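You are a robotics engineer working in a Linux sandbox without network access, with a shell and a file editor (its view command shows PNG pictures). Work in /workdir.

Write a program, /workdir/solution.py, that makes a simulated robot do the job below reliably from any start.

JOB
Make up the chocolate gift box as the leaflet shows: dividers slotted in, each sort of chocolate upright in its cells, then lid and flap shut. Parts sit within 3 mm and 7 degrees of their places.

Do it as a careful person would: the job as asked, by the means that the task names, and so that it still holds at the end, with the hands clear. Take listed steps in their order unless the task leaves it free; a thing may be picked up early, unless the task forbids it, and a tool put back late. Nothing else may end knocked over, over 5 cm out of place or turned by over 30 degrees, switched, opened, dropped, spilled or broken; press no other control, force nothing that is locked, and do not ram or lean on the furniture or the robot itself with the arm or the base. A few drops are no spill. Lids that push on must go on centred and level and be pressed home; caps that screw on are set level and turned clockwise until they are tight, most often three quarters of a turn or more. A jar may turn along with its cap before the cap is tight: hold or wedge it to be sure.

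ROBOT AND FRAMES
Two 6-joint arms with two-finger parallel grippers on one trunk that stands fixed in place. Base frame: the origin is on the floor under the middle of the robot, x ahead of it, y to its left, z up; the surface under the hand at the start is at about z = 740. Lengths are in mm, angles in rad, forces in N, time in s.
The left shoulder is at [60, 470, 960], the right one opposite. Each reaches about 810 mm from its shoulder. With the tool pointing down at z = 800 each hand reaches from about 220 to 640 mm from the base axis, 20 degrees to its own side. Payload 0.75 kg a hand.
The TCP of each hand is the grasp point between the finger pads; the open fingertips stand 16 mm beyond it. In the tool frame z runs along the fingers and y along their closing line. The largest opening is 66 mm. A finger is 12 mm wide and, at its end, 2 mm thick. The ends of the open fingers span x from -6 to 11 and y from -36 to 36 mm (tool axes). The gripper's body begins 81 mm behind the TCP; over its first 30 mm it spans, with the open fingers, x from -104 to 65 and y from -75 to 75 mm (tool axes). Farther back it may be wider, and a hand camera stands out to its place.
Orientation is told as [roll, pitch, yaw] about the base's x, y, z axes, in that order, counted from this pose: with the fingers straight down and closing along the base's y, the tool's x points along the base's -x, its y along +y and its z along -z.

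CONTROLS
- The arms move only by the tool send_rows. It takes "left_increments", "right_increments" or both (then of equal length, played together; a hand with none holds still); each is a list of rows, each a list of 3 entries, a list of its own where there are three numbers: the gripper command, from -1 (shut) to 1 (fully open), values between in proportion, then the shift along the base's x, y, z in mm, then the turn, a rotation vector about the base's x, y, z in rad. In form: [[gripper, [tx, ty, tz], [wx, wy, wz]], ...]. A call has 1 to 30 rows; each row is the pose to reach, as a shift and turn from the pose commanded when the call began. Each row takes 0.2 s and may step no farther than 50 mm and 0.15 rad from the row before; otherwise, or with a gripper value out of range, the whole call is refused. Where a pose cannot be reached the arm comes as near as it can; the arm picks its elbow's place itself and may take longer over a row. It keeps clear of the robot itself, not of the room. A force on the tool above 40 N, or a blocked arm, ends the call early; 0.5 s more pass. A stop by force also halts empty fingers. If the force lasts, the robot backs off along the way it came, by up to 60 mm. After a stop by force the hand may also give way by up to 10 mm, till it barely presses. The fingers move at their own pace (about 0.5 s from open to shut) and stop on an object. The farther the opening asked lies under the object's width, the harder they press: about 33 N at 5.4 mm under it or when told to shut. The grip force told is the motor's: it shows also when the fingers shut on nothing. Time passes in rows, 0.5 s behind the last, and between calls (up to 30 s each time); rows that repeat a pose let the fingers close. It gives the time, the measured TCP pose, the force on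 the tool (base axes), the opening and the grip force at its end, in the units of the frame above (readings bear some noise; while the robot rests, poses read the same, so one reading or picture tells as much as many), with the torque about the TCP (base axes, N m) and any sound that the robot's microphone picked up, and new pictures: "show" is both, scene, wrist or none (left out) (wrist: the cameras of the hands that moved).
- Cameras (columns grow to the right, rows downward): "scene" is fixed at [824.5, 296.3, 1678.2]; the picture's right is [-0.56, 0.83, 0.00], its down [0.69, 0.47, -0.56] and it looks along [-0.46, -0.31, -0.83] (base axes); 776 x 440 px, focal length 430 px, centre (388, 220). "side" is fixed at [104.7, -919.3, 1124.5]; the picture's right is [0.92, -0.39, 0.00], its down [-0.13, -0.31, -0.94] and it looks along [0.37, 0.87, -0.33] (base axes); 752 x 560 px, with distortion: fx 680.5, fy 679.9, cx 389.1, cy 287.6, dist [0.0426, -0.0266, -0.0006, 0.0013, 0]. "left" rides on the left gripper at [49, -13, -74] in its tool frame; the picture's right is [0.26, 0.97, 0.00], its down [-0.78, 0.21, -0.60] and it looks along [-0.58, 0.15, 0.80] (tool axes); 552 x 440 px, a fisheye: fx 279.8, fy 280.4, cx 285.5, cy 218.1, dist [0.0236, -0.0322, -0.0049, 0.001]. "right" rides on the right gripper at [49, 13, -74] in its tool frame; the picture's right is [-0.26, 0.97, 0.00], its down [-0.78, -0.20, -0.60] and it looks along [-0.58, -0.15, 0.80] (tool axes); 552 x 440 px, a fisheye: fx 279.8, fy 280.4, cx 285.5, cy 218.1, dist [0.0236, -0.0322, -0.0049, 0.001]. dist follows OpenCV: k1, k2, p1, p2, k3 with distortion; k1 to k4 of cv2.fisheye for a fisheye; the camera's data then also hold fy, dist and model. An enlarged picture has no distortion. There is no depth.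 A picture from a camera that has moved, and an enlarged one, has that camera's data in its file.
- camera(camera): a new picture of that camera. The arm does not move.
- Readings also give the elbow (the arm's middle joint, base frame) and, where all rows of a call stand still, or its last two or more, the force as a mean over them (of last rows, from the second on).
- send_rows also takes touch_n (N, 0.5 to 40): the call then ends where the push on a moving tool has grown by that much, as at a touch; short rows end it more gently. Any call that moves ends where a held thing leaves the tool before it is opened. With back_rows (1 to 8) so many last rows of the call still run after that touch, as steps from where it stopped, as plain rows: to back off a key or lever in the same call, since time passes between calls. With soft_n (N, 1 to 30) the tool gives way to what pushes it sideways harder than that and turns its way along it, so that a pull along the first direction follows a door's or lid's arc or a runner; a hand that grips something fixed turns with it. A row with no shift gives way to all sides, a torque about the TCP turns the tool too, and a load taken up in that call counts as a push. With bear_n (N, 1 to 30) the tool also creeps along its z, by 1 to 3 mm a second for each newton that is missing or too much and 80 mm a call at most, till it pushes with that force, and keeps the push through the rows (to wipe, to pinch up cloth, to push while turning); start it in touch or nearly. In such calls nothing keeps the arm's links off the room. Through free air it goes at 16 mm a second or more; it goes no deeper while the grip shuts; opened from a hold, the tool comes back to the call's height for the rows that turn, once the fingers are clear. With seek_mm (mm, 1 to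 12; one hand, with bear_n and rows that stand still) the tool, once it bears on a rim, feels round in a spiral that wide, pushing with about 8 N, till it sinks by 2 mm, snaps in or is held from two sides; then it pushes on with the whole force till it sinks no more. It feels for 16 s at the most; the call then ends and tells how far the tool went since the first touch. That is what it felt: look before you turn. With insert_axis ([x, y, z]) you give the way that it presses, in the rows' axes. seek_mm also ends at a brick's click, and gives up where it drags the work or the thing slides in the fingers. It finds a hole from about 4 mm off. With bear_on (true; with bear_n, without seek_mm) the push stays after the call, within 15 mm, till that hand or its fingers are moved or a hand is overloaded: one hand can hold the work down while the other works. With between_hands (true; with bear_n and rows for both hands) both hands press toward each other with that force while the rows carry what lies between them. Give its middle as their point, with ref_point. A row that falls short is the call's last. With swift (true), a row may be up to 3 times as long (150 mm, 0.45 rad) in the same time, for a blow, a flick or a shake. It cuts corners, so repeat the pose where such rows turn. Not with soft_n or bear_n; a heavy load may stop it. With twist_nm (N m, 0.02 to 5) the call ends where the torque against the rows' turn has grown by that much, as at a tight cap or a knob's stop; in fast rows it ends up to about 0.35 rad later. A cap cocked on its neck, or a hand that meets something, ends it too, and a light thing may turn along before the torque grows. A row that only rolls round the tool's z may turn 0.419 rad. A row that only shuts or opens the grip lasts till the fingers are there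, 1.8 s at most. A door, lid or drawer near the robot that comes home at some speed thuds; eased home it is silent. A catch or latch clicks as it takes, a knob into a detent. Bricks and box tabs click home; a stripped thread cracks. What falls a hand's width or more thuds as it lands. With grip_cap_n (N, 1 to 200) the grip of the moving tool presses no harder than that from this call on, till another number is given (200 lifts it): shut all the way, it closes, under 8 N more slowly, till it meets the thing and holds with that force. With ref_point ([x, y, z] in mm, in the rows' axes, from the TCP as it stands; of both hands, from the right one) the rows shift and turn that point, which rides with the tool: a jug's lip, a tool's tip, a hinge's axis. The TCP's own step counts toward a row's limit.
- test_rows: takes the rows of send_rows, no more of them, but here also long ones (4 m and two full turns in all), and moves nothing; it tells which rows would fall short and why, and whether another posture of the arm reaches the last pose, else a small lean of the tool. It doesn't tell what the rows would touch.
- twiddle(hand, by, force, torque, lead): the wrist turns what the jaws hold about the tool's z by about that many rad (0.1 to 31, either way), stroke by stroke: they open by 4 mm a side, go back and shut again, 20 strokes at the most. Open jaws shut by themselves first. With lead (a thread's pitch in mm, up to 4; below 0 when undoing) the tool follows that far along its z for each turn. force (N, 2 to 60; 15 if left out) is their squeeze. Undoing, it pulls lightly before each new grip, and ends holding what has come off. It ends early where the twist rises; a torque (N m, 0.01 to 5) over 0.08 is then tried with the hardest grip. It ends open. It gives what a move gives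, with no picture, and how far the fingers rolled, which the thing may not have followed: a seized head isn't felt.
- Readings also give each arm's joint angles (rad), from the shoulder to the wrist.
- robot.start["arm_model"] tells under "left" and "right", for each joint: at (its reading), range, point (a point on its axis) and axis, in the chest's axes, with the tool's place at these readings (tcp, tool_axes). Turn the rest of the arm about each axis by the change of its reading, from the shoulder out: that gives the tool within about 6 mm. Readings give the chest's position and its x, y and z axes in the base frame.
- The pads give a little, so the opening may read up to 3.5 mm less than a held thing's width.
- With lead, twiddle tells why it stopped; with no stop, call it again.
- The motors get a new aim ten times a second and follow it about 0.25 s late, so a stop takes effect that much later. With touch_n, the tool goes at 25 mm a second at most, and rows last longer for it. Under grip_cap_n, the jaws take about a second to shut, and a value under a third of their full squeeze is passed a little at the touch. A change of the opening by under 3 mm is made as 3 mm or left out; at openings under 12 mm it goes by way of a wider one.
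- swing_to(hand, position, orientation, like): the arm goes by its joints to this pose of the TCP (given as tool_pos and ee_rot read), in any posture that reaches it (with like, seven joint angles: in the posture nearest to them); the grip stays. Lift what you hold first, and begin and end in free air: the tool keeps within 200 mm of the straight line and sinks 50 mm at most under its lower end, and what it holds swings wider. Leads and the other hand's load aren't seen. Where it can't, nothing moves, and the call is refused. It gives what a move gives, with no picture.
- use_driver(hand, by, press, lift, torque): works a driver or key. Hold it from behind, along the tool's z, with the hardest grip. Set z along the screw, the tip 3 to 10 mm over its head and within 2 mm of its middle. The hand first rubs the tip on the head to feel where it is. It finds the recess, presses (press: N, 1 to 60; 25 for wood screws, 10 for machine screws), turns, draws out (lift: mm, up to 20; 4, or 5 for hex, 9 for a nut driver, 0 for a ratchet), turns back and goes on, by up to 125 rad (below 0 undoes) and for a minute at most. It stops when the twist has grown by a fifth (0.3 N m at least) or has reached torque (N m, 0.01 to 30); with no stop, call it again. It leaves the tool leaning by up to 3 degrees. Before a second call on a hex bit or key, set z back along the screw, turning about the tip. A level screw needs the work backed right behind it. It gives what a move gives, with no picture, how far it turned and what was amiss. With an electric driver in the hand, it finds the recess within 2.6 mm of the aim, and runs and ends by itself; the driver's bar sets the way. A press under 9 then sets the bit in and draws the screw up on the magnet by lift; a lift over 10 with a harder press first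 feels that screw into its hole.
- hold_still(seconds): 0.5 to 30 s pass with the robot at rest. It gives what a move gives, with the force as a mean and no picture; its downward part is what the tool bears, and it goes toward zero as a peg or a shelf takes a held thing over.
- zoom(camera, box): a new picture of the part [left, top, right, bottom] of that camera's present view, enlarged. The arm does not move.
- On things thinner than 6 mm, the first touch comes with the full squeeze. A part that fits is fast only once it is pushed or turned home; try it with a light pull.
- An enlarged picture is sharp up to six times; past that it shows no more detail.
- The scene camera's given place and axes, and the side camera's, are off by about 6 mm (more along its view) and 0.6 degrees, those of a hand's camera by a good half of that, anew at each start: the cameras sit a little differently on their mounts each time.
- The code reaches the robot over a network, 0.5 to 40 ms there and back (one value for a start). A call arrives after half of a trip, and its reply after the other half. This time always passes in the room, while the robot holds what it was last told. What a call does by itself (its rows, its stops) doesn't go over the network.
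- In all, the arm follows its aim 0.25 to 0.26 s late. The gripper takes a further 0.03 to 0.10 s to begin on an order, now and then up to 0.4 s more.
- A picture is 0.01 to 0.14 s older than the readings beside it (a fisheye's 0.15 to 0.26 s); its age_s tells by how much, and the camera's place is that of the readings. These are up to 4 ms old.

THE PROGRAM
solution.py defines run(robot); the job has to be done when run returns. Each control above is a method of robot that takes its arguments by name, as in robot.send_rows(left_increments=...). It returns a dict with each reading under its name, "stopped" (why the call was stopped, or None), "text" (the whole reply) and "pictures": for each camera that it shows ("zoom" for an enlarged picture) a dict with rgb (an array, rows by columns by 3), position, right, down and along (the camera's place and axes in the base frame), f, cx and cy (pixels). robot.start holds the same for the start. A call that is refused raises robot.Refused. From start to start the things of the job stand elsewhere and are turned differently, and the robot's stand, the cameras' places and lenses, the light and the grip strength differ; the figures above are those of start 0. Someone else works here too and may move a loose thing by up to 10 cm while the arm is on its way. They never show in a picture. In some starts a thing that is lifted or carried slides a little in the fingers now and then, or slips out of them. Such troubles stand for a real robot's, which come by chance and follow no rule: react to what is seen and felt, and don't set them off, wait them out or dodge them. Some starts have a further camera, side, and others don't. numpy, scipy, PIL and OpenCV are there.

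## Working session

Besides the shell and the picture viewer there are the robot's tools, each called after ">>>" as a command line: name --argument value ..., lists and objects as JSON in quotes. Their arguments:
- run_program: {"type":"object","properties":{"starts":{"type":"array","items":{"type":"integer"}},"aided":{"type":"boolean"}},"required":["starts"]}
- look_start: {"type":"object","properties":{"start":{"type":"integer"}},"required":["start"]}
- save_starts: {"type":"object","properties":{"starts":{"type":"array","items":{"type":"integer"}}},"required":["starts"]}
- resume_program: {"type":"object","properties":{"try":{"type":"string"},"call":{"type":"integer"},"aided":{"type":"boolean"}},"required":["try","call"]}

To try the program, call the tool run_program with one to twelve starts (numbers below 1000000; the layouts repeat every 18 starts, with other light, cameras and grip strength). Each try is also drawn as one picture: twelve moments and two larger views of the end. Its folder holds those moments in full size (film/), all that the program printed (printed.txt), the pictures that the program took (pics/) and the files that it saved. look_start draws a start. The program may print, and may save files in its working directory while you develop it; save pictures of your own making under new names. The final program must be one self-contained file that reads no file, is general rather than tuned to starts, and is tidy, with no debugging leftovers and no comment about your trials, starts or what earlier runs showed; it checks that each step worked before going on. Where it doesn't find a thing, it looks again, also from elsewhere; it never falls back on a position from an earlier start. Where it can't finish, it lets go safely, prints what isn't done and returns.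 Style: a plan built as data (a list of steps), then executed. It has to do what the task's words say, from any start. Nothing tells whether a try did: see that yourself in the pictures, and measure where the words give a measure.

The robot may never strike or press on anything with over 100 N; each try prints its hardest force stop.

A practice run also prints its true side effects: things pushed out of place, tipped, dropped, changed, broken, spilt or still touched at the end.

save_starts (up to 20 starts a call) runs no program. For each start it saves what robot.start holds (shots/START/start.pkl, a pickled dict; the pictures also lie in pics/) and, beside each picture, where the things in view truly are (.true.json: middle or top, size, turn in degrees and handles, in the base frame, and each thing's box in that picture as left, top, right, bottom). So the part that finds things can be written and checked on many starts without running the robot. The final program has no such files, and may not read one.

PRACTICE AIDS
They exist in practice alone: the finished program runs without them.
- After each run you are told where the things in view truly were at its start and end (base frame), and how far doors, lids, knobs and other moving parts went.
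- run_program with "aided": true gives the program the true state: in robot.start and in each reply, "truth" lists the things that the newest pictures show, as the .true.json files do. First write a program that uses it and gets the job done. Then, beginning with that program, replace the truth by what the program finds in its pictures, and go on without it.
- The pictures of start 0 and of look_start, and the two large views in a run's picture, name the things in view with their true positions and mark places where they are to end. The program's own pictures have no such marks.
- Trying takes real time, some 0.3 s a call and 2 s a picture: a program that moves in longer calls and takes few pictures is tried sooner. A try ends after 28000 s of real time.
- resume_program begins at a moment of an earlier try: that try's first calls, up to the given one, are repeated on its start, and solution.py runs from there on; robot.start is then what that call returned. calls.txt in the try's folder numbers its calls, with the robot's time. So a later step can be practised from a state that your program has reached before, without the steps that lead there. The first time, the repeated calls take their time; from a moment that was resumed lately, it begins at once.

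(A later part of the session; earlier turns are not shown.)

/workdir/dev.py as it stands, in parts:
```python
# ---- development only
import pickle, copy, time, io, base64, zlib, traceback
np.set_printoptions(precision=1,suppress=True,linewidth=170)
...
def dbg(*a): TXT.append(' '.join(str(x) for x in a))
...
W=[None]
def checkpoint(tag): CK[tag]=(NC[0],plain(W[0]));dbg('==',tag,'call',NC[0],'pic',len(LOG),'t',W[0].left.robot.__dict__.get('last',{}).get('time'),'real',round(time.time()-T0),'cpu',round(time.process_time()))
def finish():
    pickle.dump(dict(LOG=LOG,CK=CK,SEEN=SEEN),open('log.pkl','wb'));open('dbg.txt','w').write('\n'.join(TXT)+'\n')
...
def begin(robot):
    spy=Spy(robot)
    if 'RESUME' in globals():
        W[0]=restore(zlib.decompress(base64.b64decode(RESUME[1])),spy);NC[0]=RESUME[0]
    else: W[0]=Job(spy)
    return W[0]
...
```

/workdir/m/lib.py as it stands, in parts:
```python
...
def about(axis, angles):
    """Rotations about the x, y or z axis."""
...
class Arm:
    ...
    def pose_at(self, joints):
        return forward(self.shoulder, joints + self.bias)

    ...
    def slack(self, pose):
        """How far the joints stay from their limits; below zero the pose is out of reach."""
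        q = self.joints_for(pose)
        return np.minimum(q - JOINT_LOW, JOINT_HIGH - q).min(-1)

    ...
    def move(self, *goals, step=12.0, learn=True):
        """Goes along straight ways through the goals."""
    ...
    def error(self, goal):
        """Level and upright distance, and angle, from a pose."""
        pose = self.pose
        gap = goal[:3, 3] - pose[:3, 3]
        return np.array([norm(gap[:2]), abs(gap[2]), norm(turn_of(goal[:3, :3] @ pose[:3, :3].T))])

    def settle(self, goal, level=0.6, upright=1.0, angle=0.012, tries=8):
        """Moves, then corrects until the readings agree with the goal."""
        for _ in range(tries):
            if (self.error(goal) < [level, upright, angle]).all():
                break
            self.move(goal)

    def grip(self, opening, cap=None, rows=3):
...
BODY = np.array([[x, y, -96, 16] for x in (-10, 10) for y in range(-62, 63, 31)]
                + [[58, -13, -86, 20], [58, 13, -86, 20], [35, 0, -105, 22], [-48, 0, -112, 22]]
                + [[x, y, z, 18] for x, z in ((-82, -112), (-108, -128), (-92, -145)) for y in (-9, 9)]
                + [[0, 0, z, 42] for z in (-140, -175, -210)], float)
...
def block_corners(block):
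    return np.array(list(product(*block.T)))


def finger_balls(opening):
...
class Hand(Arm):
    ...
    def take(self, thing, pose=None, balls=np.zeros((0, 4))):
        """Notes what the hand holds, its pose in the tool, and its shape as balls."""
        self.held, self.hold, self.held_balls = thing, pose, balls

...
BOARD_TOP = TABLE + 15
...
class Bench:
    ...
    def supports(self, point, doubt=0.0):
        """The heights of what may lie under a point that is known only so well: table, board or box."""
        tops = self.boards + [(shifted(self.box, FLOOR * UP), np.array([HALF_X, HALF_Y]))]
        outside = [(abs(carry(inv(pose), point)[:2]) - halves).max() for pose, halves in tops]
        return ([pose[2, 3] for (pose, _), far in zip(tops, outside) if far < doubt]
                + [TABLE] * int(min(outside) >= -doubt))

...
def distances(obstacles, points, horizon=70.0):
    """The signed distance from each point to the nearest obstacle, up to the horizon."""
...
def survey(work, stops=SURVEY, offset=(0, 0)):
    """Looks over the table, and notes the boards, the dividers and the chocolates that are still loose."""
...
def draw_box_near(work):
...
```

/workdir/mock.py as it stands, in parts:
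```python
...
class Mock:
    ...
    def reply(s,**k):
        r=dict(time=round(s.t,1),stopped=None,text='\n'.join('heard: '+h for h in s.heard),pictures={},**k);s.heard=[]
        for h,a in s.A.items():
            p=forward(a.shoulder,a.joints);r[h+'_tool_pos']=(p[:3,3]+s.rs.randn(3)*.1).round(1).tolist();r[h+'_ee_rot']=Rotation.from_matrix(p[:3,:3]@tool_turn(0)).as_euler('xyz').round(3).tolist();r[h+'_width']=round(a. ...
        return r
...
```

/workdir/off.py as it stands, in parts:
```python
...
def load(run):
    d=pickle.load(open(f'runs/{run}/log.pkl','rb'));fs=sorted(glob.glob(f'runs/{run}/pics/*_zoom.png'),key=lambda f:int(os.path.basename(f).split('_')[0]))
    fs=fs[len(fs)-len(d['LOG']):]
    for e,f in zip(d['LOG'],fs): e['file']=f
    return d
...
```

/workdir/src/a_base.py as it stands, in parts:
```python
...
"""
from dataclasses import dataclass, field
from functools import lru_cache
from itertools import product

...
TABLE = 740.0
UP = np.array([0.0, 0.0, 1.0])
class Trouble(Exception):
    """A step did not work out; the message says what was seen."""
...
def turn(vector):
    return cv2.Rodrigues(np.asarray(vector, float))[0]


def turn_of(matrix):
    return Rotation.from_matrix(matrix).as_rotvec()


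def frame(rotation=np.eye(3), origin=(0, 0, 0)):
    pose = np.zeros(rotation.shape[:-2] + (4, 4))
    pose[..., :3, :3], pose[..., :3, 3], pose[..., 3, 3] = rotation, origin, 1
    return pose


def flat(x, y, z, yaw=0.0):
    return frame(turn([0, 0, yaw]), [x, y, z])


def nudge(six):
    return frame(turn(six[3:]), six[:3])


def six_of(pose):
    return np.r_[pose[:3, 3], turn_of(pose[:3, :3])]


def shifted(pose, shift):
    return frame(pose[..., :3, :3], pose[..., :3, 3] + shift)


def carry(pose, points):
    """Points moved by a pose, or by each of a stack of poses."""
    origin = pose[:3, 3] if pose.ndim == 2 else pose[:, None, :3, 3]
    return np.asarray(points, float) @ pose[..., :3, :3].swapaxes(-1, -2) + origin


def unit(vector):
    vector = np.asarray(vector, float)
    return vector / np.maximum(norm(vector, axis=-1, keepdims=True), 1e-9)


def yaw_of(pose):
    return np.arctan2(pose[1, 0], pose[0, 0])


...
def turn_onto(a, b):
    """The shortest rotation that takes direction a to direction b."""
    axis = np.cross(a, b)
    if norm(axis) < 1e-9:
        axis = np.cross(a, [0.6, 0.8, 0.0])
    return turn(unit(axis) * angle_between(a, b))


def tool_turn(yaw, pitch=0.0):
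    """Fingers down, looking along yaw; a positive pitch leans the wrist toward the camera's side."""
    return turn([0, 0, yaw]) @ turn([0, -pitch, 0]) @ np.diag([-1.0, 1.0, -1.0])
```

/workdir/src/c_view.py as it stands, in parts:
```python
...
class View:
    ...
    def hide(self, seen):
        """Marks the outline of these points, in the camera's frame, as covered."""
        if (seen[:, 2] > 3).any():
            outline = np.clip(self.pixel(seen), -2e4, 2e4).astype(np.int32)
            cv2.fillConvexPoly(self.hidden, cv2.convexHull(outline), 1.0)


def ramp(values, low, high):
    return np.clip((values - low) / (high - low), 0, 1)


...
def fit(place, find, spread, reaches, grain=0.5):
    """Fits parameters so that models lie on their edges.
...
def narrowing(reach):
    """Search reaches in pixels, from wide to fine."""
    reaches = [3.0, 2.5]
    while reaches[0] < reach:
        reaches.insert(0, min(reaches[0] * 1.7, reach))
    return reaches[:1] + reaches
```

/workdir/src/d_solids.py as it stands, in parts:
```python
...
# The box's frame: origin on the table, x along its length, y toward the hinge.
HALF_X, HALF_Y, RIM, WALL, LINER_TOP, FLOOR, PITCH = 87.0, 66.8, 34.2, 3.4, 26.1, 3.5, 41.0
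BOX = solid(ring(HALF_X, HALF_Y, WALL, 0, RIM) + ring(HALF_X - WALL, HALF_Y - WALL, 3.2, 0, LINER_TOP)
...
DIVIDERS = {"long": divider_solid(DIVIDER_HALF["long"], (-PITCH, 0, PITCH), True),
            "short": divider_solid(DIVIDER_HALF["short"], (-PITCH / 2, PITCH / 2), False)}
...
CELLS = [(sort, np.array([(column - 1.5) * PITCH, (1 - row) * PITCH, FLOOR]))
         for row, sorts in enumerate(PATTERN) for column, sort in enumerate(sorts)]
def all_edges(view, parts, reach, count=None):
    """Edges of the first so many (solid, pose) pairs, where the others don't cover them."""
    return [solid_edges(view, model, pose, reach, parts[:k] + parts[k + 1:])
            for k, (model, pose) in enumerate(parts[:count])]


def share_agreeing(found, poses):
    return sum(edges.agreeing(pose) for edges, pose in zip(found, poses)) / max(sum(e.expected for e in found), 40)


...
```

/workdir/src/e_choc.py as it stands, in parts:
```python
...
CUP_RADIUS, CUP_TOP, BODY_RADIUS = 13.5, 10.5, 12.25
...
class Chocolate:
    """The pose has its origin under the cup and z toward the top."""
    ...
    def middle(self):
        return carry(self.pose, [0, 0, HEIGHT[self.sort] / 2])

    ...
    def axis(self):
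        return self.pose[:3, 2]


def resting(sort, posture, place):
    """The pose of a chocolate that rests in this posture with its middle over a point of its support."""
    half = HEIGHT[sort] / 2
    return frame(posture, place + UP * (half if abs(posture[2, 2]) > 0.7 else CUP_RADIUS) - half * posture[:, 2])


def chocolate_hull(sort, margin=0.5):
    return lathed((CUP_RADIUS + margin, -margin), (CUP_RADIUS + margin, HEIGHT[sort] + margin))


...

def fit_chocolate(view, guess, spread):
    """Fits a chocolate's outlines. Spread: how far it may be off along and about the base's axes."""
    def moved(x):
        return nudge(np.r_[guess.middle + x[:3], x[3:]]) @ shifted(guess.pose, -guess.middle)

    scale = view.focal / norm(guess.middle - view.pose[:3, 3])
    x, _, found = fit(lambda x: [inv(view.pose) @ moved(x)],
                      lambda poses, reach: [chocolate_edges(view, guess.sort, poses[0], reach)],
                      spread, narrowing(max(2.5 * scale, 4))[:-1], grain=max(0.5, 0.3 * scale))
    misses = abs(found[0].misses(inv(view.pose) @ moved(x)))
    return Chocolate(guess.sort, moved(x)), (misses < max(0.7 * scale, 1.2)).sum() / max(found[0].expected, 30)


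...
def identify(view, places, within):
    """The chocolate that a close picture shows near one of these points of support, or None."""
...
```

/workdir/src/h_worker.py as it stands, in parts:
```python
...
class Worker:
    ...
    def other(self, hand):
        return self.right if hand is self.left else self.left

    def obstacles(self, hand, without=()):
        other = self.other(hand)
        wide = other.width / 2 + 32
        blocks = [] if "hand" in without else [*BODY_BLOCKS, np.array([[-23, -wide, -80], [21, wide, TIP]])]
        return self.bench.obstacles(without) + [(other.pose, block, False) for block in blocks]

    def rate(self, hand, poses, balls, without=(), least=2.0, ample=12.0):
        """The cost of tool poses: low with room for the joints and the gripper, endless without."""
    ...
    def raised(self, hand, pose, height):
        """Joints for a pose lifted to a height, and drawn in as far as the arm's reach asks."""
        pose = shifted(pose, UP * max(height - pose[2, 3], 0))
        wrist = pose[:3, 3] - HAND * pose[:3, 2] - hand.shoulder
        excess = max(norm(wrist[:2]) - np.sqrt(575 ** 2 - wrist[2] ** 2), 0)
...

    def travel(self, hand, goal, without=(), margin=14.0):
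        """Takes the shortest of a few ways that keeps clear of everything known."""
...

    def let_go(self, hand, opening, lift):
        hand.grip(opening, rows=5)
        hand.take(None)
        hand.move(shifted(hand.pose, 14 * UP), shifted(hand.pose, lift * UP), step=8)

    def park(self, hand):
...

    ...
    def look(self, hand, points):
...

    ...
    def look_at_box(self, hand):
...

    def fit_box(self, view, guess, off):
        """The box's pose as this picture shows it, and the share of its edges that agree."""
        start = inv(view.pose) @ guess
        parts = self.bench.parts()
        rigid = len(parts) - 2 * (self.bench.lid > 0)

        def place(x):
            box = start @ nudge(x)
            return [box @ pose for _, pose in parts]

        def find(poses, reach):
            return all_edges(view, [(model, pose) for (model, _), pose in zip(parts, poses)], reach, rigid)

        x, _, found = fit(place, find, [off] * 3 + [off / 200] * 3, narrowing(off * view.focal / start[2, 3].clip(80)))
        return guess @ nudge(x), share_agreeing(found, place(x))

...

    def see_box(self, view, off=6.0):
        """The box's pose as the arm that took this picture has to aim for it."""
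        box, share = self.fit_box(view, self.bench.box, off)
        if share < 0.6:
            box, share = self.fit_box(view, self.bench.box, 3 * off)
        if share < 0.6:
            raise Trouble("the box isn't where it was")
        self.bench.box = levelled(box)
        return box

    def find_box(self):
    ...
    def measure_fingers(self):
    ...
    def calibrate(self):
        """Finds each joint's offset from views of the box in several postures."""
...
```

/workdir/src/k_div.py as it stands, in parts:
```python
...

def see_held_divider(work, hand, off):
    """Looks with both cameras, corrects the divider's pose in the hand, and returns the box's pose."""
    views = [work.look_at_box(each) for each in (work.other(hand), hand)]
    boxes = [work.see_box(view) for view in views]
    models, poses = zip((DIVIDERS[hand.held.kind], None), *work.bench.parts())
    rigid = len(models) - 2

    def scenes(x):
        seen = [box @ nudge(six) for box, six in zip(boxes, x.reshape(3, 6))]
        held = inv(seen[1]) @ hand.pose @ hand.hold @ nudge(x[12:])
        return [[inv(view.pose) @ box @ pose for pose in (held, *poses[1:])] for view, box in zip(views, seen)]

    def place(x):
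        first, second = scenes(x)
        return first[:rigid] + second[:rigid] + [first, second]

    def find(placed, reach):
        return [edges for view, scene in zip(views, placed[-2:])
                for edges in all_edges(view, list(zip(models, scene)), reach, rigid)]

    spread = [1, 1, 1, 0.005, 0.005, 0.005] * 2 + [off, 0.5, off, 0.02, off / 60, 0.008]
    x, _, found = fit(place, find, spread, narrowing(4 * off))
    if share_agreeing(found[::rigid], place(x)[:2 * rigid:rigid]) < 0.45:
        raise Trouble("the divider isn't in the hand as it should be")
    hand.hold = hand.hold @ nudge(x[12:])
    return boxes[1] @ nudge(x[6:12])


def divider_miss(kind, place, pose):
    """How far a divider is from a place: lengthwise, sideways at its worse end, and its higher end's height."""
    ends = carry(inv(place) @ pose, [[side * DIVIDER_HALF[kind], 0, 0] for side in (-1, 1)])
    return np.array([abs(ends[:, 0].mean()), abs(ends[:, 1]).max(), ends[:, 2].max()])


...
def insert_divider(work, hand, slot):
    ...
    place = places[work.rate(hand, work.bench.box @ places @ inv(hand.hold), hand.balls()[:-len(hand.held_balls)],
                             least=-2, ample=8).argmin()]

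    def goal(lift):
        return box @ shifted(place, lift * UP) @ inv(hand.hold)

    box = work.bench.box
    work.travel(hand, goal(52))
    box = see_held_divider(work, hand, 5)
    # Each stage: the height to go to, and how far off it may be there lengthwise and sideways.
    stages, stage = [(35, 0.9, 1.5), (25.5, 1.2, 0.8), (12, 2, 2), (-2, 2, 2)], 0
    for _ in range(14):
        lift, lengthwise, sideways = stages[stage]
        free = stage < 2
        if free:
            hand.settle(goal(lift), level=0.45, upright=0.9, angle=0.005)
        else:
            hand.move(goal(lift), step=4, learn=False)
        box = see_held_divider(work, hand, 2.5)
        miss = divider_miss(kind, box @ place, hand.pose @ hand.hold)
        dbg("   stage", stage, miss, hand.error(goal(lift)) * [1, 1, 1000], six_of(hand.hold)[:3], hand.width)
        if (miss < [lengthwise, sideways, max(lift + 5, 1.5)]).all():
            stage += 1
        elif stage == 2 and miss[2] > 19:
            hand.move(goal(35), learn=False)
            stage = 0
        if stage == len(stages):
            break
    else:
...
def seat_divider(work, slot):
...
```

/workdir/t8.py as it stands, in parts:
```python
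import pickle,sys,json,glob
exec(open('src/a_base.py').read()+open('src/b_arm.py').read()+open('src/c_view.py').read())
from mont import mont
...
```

View /workdir/v/a.png

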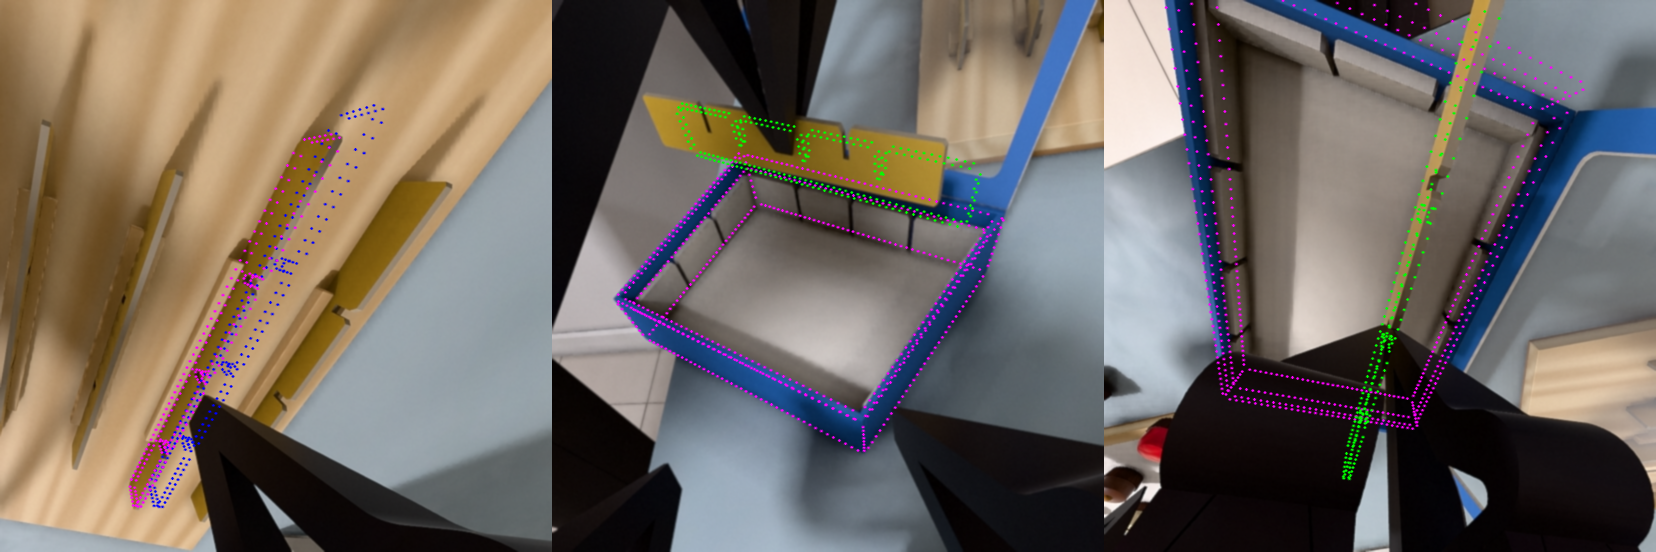

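```bash
cd /workdir; python3 - <<'E'
s=open('src/k_div.py').read()
a=s.index('def see_held_divider');b=s.index('def divider_miss')
s=s[:a]+'''def see_held_divider(work, hand, box=None):
    """Looks with both cameras, corrects the divider's pose in the hand, and returns the box's pose.

    The box, if given, is what the last such look returned: from close by the hand sees little of it.
    """
    views = [work.look_at_box(each) for each in (work.other(hand), hand)]
    off = 6 if box is None else 2
    boxes = [work.see_box(views[0]), work.see_box(views[1]) if box is None else box]
    models, poses = zip((DIVIDERS[hand.held.kind], None), *work.bench.parts())
    rigid = len(models) - 2

    def place(x):
        seen = [box @ nudge(six) for box, six in zip(boxes, x.reshape(3, 6))]
        held = inv(seen[1]) @ hand.pose @ hand.hold @ nudge(x[12:])
        first, second = [[inv(view.pose) @ box @ pose for pose in (held, *poses[1:])] for view, box in zip(views, seen)]
        return first[:rigid] + second[:rigid] + [first, second]

    def find(placed, reach):
        return [edges for view, scene in zip(views, placed[-2:])
                for edges in all_edges(view, list(zip(models, scene)), reach, rigid)]

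    spread = [1, 1, 1, 0.005, 0.005, 0.005] + [1.5, 1.5, 1, 0.004, 0.004, 0.006] + [off, 0.2, off, 0.002, off / 100, 0.003]
    x, _, found = fit(place, find, spread, narrowing(5 * off))
    if share_agreeing(found[:1], place(x)) < 0.5:
        raise Trouble("the divider isn't in the hand as it should be")
    hand.hold = hand.hold @ nudge(x[12:])
    return boxes[1] @ nudge(x[6:12])


'''+s[b:]
s=s.replace("see_held_divider(work, hand, 5)","see_held_divider(work, hand)").replace("see_held_divider(work, hand, 2.5)","see_held_divider(work, hand, box)")
s=s.replace('''six_of(hand.hold)[:3], hand.width)''','''six_of(hand.hold @ frame(tool_turn(0)))*[1,1,1,57,57,57], hand.width)''')
s=s.replace("stages, stage = [(35, 0.9, 1.5), (25.5, 1.2, 0.8), (12, 2, 2), (-2, 2, 2)], 0","stages, stage = [(35, 0.9, 1.5), (25.5, 1.2, 0.8), (12, 2, 2), (-1.5, 2, 2)], 0")
open('src/k_div.py','w').write(s)
s=open('src/d_solids.py').read()
s=s.replace("87.0, 66.8, 34.2, 3.4, 26.1, 3.5, 41.0","87.0, 66.8, 34.2, 3.4, 26.1, 4.0, 41.0")
open('src/d_solids.py','w').write(s)
s=open('src/e_choc.py').read()
s=s.replace('''def fit_chocolate(view, guess, spread):
    """Fits a chocolate's outlines. Spread: how far it may be off along and about the base's axes."""
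    def moved(x):
        return nudge(np.r_[guess.middle + x[:3], x[3:]]) @ shifted(guess.pose, -guess.middle)
''','''def fit_chocolate(view, guess, spread, axes=np.eye(3)):
    """Fits a chocolate's outlines. Spread: how far it may be off along and about the axes."""
    def moved(x):
        return frame(turn(axes @ x[3:]), guess.middle + axes @ x[:3]) @ shifted(guess.pose, -guess.middle)
''')
open('src/e_choc.py','w').write(s)
s=open('src/c_view.py').read()
s=s.replace('''

def ramp(''','''
    def without(self, shapes):
        """The same picture with more things, given by their corners, marked as covered."""
        view = copy(self)
        view.hidden = self.hidden.copy()
        for corners in shapes:
            view.hide(carry(inv(self.pose), corners))
        return view


def ramp(''')
open('src/c_view.py','w').write(s)
s=open('src/a_base.py').read()
s=s.replace("from dataclasses","from copy import copy\nfrom dataclasses").replace("from functools import lru_cache\n","")
open('src/a_base.py','w').write(s)
s=open('src/h_worker.py').read()
s=s.replace('''        start = inv(view.pose) @ guess
        parts = self.bench.parts()
''','''        start = inv(view.pose) @ guess
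        parts = self.bench.parts()
        view = view.without([carry(guess @ each.pose, chocolate_hull(each.sort, 1.5)) for each in self.bench.packed.values()]
                            + [carry(hand.pose @ hand.hold, chocolate_hull(hand.held.sort, 2))
                               for hand in self.hands if isinstance(hand.held, Chocolate)])
''')
open('src/h_worker.py','w').write(s)
s=open('dev.py').read()
s=s.replace("import pickle, copy, time","import pickle, time")
s+='''
def _wrap(cls,name,after):
    o=getattr(cls,name)
    def f(self,*a,**k):
        n=NC[0];r=o(self,*a,**k);after(self,NC[0]-n,r,*a,**k);return r
    setattr(cls,name,f)
_wrap(Arm,'settle',lambda h,n,r,goal,**k: dbg('      settle',h.name,n,(h.pose[:3,3]-goal[:3,3]),round(h.error(goal)[2]*1000),'call',NC[0]))
_wrap(Arm,'grip',lambda h,n,r,*a,**k: dbg('      grip',h.name,round(float(a[0]),1),h.width,h.reply.get(h.name+'_gripper_force'),h.pose[:3,3],'call',NC[0]))
'''
s=s.replace("W[0].left.robot.__dict__.get('last',{}).get('time')","max(h.reply.get('time',0) for h in W[0].hands)")
open('dev.py','w').write(s)
E
cat > src/l_pack.py <<'E'


# ------------------------------------------------------------------ packing chocolates
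# A chocolate is gripped across its axis. Its lean is the angle, about the closing line, from the
# fingers' line to its axis: zero when gripped from straight above its top. One that lies or stands
# on its head is gripped with the hand leaning one way and set down with it leaning the other way.

BEARING = 13.5              # where along the tool the pads bear on a chocolate
LEANS = np.radians(np.arange(-180, 180, 7.5))
SPINS = np.radians(np.arange(0, 360, 15))
SPUN = frame(about(2, SPINS))
STEP_COST = 7.0             # what one more grip is worth, against cramped poses


def chocolate_hold(lean, higher=0.0):
    """The pose in the tool of a chocolate that is gripped with this lean."""
    rotation = about(1, np.pi - np.asarray(lean))
    height = np.interp(np.abs(lean), [1.0, 2.0], [17.0, 12.5]) + higher
    return frame(rotation, BEARING * UP - height[..., None] * rotation[..., 2])


def lean_of(hold):
    return np.arctan2(hold[0, 2], -hold[2, 2])


def free_cell(bench, sort):
    return next((cell for cell, (wanted, _) in enumerate(CELLS) if wanted == sort and cell not in bench.packed), None)


def free_spots(work, hand, chocolate):
    """A few roomy places where this hand can set a chocolate down and grip it anew."""
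    bench, spots = work.bench, []
    for x, y in product(range(280, 521, 20), range(-420, 421, 20)):
        tops = bench.supports([x, y, TABLE], 28)
        if len(tops) == 1 and tops[0] in (TABLE, BOARD_TOP):
            spots.append([x, y, tops[0]])
    spots = np.array(spots)
    room = distances(bench.obstacles([chocolate]), spots + 32 * UP, 90.0) - 2 * (spots[:, 2] == TABLE) * 8
    room = np.minimum(room, distances([each for each in bench.obstacles([chocolate]) if each[1][1, 2] > 0], spots + 15 * UP, 90.0))
    cost = (((norm(spots[:, :2] - hand.shoulder[:2], axis=1) - 400) / 70) ** 2 + ((spots[:, 0] - 400) / 80) ** 2
            + np.maximum(-hand.side * spots[:, 1] / 30 + 6, 0) * 0.2 * (hand is work.right) + 0.004 * (90 - room) ** 2)
    chosen = []
    for spot in spots[np.argsort(cost)]:
        if len(chosen) < 3 and all(norm(spot - other) > 55 for other in chosen):
            chosen.append(spot)
    return chosen


def ways_down(work, hand, chocolate, hold, spots):
    """The cheapest way to set down a chocolate that is held so: (cost, its pose there, its cell or None)."""
    lean, cell = lean_of(hold), free_cell(work.bench, chocolate.sort)
    balls, without, ways = np.vstack([finger_balls(30), BODY]), [chocolate, "hand"], [(np.inf, None, None)]

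    def consider(cost, poses, cell=None, **margins):
        cost = cost + work.rate(hand, poses @ inv(hold), balls, without, **margins)
        ways.append((cost.min(), poses[cost.argmin()], cell))

    if abs(lean) < 0.55 and cell is not None:
        seen_end_on = 2.5 * np.exp(-((lean - 0.48) / 0.2) ** 2)
        consider(4 * lean ** 2 + seen_end_on, work.bench.box @ flat(*CELLS[cell][1]) @ SPUN, cell, least=-2, ample=2)
    for spot in spots:
        for tilt, steps in ((0, 1), (np.pi / 2, 2)):
            for short in (0, 0.2, 0.35):
                pitch = abs(lean) - tilt - short
                if abs(pitch) < 0.95 and (short == 0 or pitch > 0.45):
                    rotation = about(1, -np.sign(lean) * (tilt + short)) @ turn_onto(
                        about(1, lean - np.pi) @ hold[:3, 2], UP) @ about(1, lean - np.pi) @ hold[:3, :3]
                    lowest = (chocolate_hull(chocolate.sort, 0) @ rotation.T)[:, 2].min()
                    poses = flat(*spot) @ SPUN @ frame(rotation, -10 * rotation[:, 2] * [1, 1, 0] - lowest * UP)
                    cost = STEP_COST * steps + 15 * short ** 2 + 2 * pitch ** 2
                    if tilt:
                        cost = cost + next_grip_cost(work, hand, chocolate, spot, poses[:, :3, 2], balls)
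                    consider(cost, poses, least=2, ample=10)
    return min(ways, key=lambda way: way[0])


def lying_turn(axis):
    """The rotation of a lying chocolate whose y axis is level."""
    return about(2, np.arctan2(axis[..., 1], axis[..., 0])) @ about(1, np.pi / 2)


def next_grip_cost(work, hand, chocolate, spot, axes, balls):
    """For each direction in which a chocolate could lie on a spot, the cost of the grip that rights it."""
    turns = lying_turn(axes)
    poses = frame(turns, spot + CUP_RADIUS * UP - 12 * turns[..., 2])
    return np.min([work.rate(hand, poses @ flat(0, 0, 0, spin) @ inv(chocolate_hold(lean)), balls, [chocolate, "hand"], ample=6)
                   for spin in (0, np.pi) for lean in (-0.85, 0.85)], 0)


def plan_grip(work, chocolate, hands):
    """The cheapest grip on a chocolate, its way down counted in: (cost, hand, tool pose, hold, opening)."""
    pose = chocolate.pose
    if abs(chocolate.axis[2]) < 0.7:
        across = unit(np.cross(UP, chocolate.axis))
        pose = frame(np.stack([np.cross(across, chocolate.axis), across, chocolate.axis], 1), pose[:3, 3])
    best = (np.inf,) + (None,) * 4
    for hand in hands:
        spots, onward = free_spots(work, hand, chocolate), {}
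        for opening, higher, least, penalty in ((44, 0, 2.5, 0), (35, 0, 0.5, 3), (32, 2, -1.5, 8)):
            if best[0] < penalty + STEP_COST * round(np.arccos(np.clip(chocolate.axis[2], -1, 1)) / (np.pi / 2)) + 2:
                break
            holds = chocolate_hold(LEANS, higher)
            tools = (pose @ SPUN)[None] @ inv(holds)[:, None]
            fair = (tools[..., 2, 2] < -0.52) & (abs(tools[..., 2, 1]) < 0.55)
            cost = np.full(fair.shape, np.inf)
            cost[fair] = (work.rate(hand, tools[fair], hand.balls(opening), [chocolate, "hand"], least, least + 6)
                          + penalty + 8 * tools[fair][:, 2, 1] ** 2 + 3 * (1 + tools[fair][:, 2, 2])
                          + 0.3 * np.arccos(np.clip(((tools[fair][:, :3, :3] * hand.pose[:3, :3]).sum((1, 2)) - 1) / 2, -1, 1)))
            for k in np.flatnonzero(cost.min(1) < best[0]):
                if k not in onward:
                    onward[k] = ways_down(work, hand, chocolate, holds[k], spots)[0]
                if cost[k].min() + onward[k] < best[0]:
                    best = cost[k].min() + onward[k], hand, tools[k, cost[k].argmin()], holds[k], opening
    return best


def see_chocolate(work, hand, chocolate):
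    """Looks at a loose chocolate and corrects what is known of it; returns how much higher this arm sees it."""
    view = work.look(hand, chocolate.middle + block_corners(np.outer([-1, 1], [38, 38, 12])))
    tops = work.bench.supports(chocolate.middle, 12)
    found = identify(view, [np.r_[chocolate.middle[:2], top] for top in tops], 16)
    if found is None:
        raise Trouble(f"the {chocolate.sort} chocolate isn't where it was")
    lowest = carry(found.pose, chocolate_hull(found.sort, 0))[:, 2].min()
    rise = min((lowest - top for top in tops), key=abs) * UP
    chocolate.sort, chocolate.pose = found.sort, shifted(found.pose, -rise)
    return rise


def see_held_chocolate(hand, view):
    """Corrects the chocolate's pose in the hand."""
    if hand.width < 18:
        raise Trouble("the chocolate is not in the hand")
    fits = []
    for swing in (0, 0.35, -0.35, 0.8, -0.8):
        hold = nudge([0, 0, BEARING, 0, swing, 0]) @ shifted(hand.hold, -BEARING * UP)
        fits.append(fit_chocolate(view, Chocolate(hand.held.sort, hand.pose @ hold), [3, 0.7, 2.5, 0.01, 0.1, 0.01],
                                  hand.pose[:3, :3]))
        if fits[-1][1] > 0.8:
            break
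    found, share = max(fits, key=lambda each: each[1])
    if share < 0.45:
        raise Trouble("the chocolate isn't in the hand as it should be")
    dbg("   hold", (inv(hand.pose) @ found.pose)[:3, 3] - hand.hold[:3, 3], np.degrees([lean_of(hand.hold), lean_of(inv(hand.pose) @ found.pose)]), round(share, 2), len(fits))
    hand.hold = inv(hand.pose) @ found.pose


def pick_chocolate(work, chocolate):
    """Picks a chocolate up; returns the hand and how much higher it sees things there."""
    hands = work.hands if chocolate.middle[1] > -150 else [work.right]
    cost, hand, tool, hold, opening = plan_grip(work, chocolate, hands)
    for _ in range(4):
        if hand is None:
            raise Trouble(f"no hand can grip the {chocolate.sort} chocolate")
        work.park(work.other(hand))
        hand.opening = 52
        work.travel(hand, work.backed_off(hand, tool, 42))
        rise, hover = see_chocolate(work, hand, chocolate), hand.pose
        cost, hand, tool, hold, opening = plan_grip(work, chocolate, [hand])
        dbg("   see", chocolate.sort, chocolate.middle, chocolate.axis, rise[2], round(cost, 1), hand and (hand.name, np.degrees(lean_of(hold)).round(), opening))
        if hand is not None and norm(turn_of(tool[:3, :3] @ hover[:3, :3].T)) < 0.3:
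            break
    else:
        raise Trouble("the looks at a chocolate don't agree")
    tool = shifted(tool, rise)
    hand.opening = opening
    hand.settle(work.backed_off(hand, tool, 20), level=1.5, upright=2, angle=0.04, tries=2)
    hand.settle(tool, level=0.9, upright=0.9, angle=0.04, tries=5)
    hand.grip(0, cap=5, rows=9)
    work.bench.chocolates.remove(chocolate)
    hand.take(chocolate, hold, np.array([[0, 0, 12.5, 16.0]]))
    hand.move(shifted(hand.pose, 28 * UP), step=8)
    see_held_chocolate(hand, work.look(hand, carry(hand.pose @ hold, chocolate_hull(chocolate.sort, 10))))
    return hand, rise


def set_on_spot(work, hand, pose, rise):
    chocolate, tool = hand.held, shifted(pose @ inv(hand.hold), rise)
    work.travel(hand, shifted(tool, 22 * UP))
    hand.settle(shifted(tool, 0.5 * UP), level=3, upright=1.2, angle=0.05, tries=3)
    hand.grip(hand.width + 14, rows=5)
    hand.take(None)
    posture = np.eye(3) if pose[2, 2] > 0.7 else lying_turn(pose[:3, 2])
    place = carry(pose, 10 * UP)
    chocolate.pose = resting(chocolate.sort, posture, np.r_[place[:2], work.bench.supports(place)[0]])
    work.bench.chocolates.insert(0, chocolate)
    hand.move(work.backed_off(hand, hand.pose, 30))


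def set_in_cell(work, hand, pose, cell):
    bench, chocolate = work.bench, hand.held
    place, box = inv(bench.box) @ pose, bench.box

    def goal(lift):
        return box @ shifted(place, lift * UP) @ inv(hand.hold)

    def miss():
        return (inv(box) @ hand.pose @ hand.hold)[:3, 3] - place[:3, 3]

    work.travel(hand, goal(46))
    view = work.look_at_box(hand)
    see_held_chocolate(hand, view)
    box = work.see_box(view)
    hand.settle(goal(32), level=2, upright=3, angle=0.05, tries=3)
    hand.move(goal(5), step=8)
    for _ in range(3):
        view = work.look_at_box(hand)
        see_held_chocolate(hand, view)
        box = work.see_box(view, 2, box)
        far = norm(miss()[:2])
        dbg("   cell", cell, miss())
        hand.settle(goal(0.8), level=0.5, upright=0.8, angle=0.05, tries=6)
        if far < 3:
            break
    work.let_go(hand, hand.width + 4, 45)
    check_cell(work, hand, chocolate, cell)


def check_cell(work, hand, chocolate, cell):
    """Notes a chocolate as packed if it stands in the middle of its cell, and as loose if not."""
    bench, place = work.bench, CELLS[cell][1]
    bench.packed[cell] = Chocolate(chocolate.sort, flat(*place))
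    view = work.look_at_box(hand)
    box = work.see_box(view)
    del bench.packed[cell]
    found, share = fit_chocolate(view, Chocolate(chocolate.sort, box @ flat(*place)), [3, 3, 0.3, 0.004, 0.004, 0.001])
    pose = inv(box) @ found.pose
    dbg("   placed", cell, pose[:3, 3] - place, round(share, 2))
    if share > 0.6 and norm(pose[:2, 3] - place[:2]) < 2.1:
        bench.packed[cell] = Chocolate(chocolate.sort, pose)
    else:
        bench.chocolates.insert(0, Chocolate(chocolate.sort, bench.box @ pose))


def pack_chocolate(work, count):
    """Handles chocolates, the easiest first, until so many are packed."""
    bench = work.bench
    for _ in range(7):
        if len(bench.packed) >= count:
            return
        if not bench.chocolates:
            raise Trouble("no loose chocolate is in sight")
        chocolate = min(bench.chocolates, key=lambda each: -round(each.axis[2]) + norm(each.middle - bench.box[:3, 3]) / 1000)
        hand, rise = pick_chocolate(work, chocolate)
        cost, pose, cell = ways_down(work, hand, chocolate, hand.hold, free_spots(work, hand, chocolate))
        if pose is None:
            raise Trouble("there is no place to set the chocolate down")
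        if cell is None:
            set_on_spot(work, hand, pose, rise)
        else:
            set_in_cell(work, hand, pose, cell)
    raise Trouble("a chocolate doesn't come to stand in its cell")
E
python3 - <<'E'
s=open('/workdir/src/h_worker.py').read()
s=s.replace('''    def let_go(''','''    def backed_off(self, hand, pose, distance):
        """A pose drawn back along the fingers, or straight up where the arm can't do that."""
        back = pose @ flat(0, 0, -distance)
        return back if hand.slack(back) > -0.02 else hand.pose_at(self.raised(hand, pose, pose[2, 3] + distance))

    def let_go(''')
s=s.replace('''    def see_box(self, view, off=6.0):
        """The box's pose as the arm that took this picture has to aim for it."""
        box, share = self.fit_box(view, self.bench.box, off)
        if share < 0.6:
            box, share = self.fit_box(view, self.bench.box, 3 * off)
''','''    def see_box(self, view, off=6.0, guess=None):
        """The box's pose as the arm that took this picture has to aim for it."""
        guess = self.bench.box if guess is None else guess
        box, share = self.fit_box(view, guess, off)
        if share < 0.6:
            box, share = self.fit_box(view, guess, 3 * off)
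''')
open('/workdir/src/h_worker.py','w').write(s)
E
cat > e13.py <<'E'
Job=Worker
def do_survey(w):
    survey(w);b=w.bench;dbg(len(b.boards),[d.kind for d in b.dividers],len(b.chocolates))
STEPS=[('cal',lambda w:(w.measure_fingers(),w.find_box(),w.calibrate())),('survey',do_survey),('near',lambda w:(draw_box_near(w),dbg(w.bench.box[:2,3],np.degrees(yaw_of(w.bench.box)))))]
STEPS+=[(f'div{k}',lambda w,k=k:seat_divider(w,k)) for k in range(5)]+[(f'choc{k}',lambda w,k=k:pack_chocolate(w,k)) for k in range(1,13)]
def run(robot):
    w=begin(robot);names=[n for n,_ in STEPS]
    try:
        for n,f in STEPS[names.index(RESUME[2])+1 if 'RESUME' in globals() else 0:]:
            f(w);checkpoint(n)
            if n==globals().get('STOP'): break
    except Trouble as t: print(n,t,[f.name for f in traceback.extract_tb(t.__traceback__)][2:])
    finally: finish()
E
cat > res.py <<'E'
# python3 res.py RUN TAG [STOP] -> r.py with RESUME
import sys,pickle,zlib,base64
d=pickle.load(open(f'runs/{sys.argv[1]}/log.pkl','rb'));n,st=d['CK'][sys.argv[2]]
open('r.py','w').write(f"RESUME=({n},{base64.b64encode(zlib.compress(st))!r},{sys.argv[2]!r})\n"+(f"STOP={sys.argv[3]!r}\n" if len(sys.argv)>3 else ''));print('resume call',n)
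E
./mk.sh dev.py e13.py; python3 mock.py 1;  grep -v "settle\|grip\|stage" m/dbg.txt | tail -40
```

```text
--- seed 1 box [418.  38.] -37
div2 the divider isn't in the hand as it should be ['seat_divider', 'insert_divider', 'see_held_divider']
[mock] t 216 calls 147 box [334.  18.] -30 seated 2 chocs 0 0 lid 2.09 0 hits {}
real 20
== cal call 30 pic 11 t 57.1 real 3 cpu 4
2 ['long', 'long', 'short', 'short', 'short'] 12
== survey call 48 pic 19 t 85.3 real 9 cpu 11
[332.9  19.7] -30.006498126194167
== near call 62 pic 21 t 117.7 real 10 cpu 12
== div0 call 90 pic 32 t 150.0 real 13 cpu 15
== div1 call 118 pic 43 t 180.7 real 16 cpu 18
```

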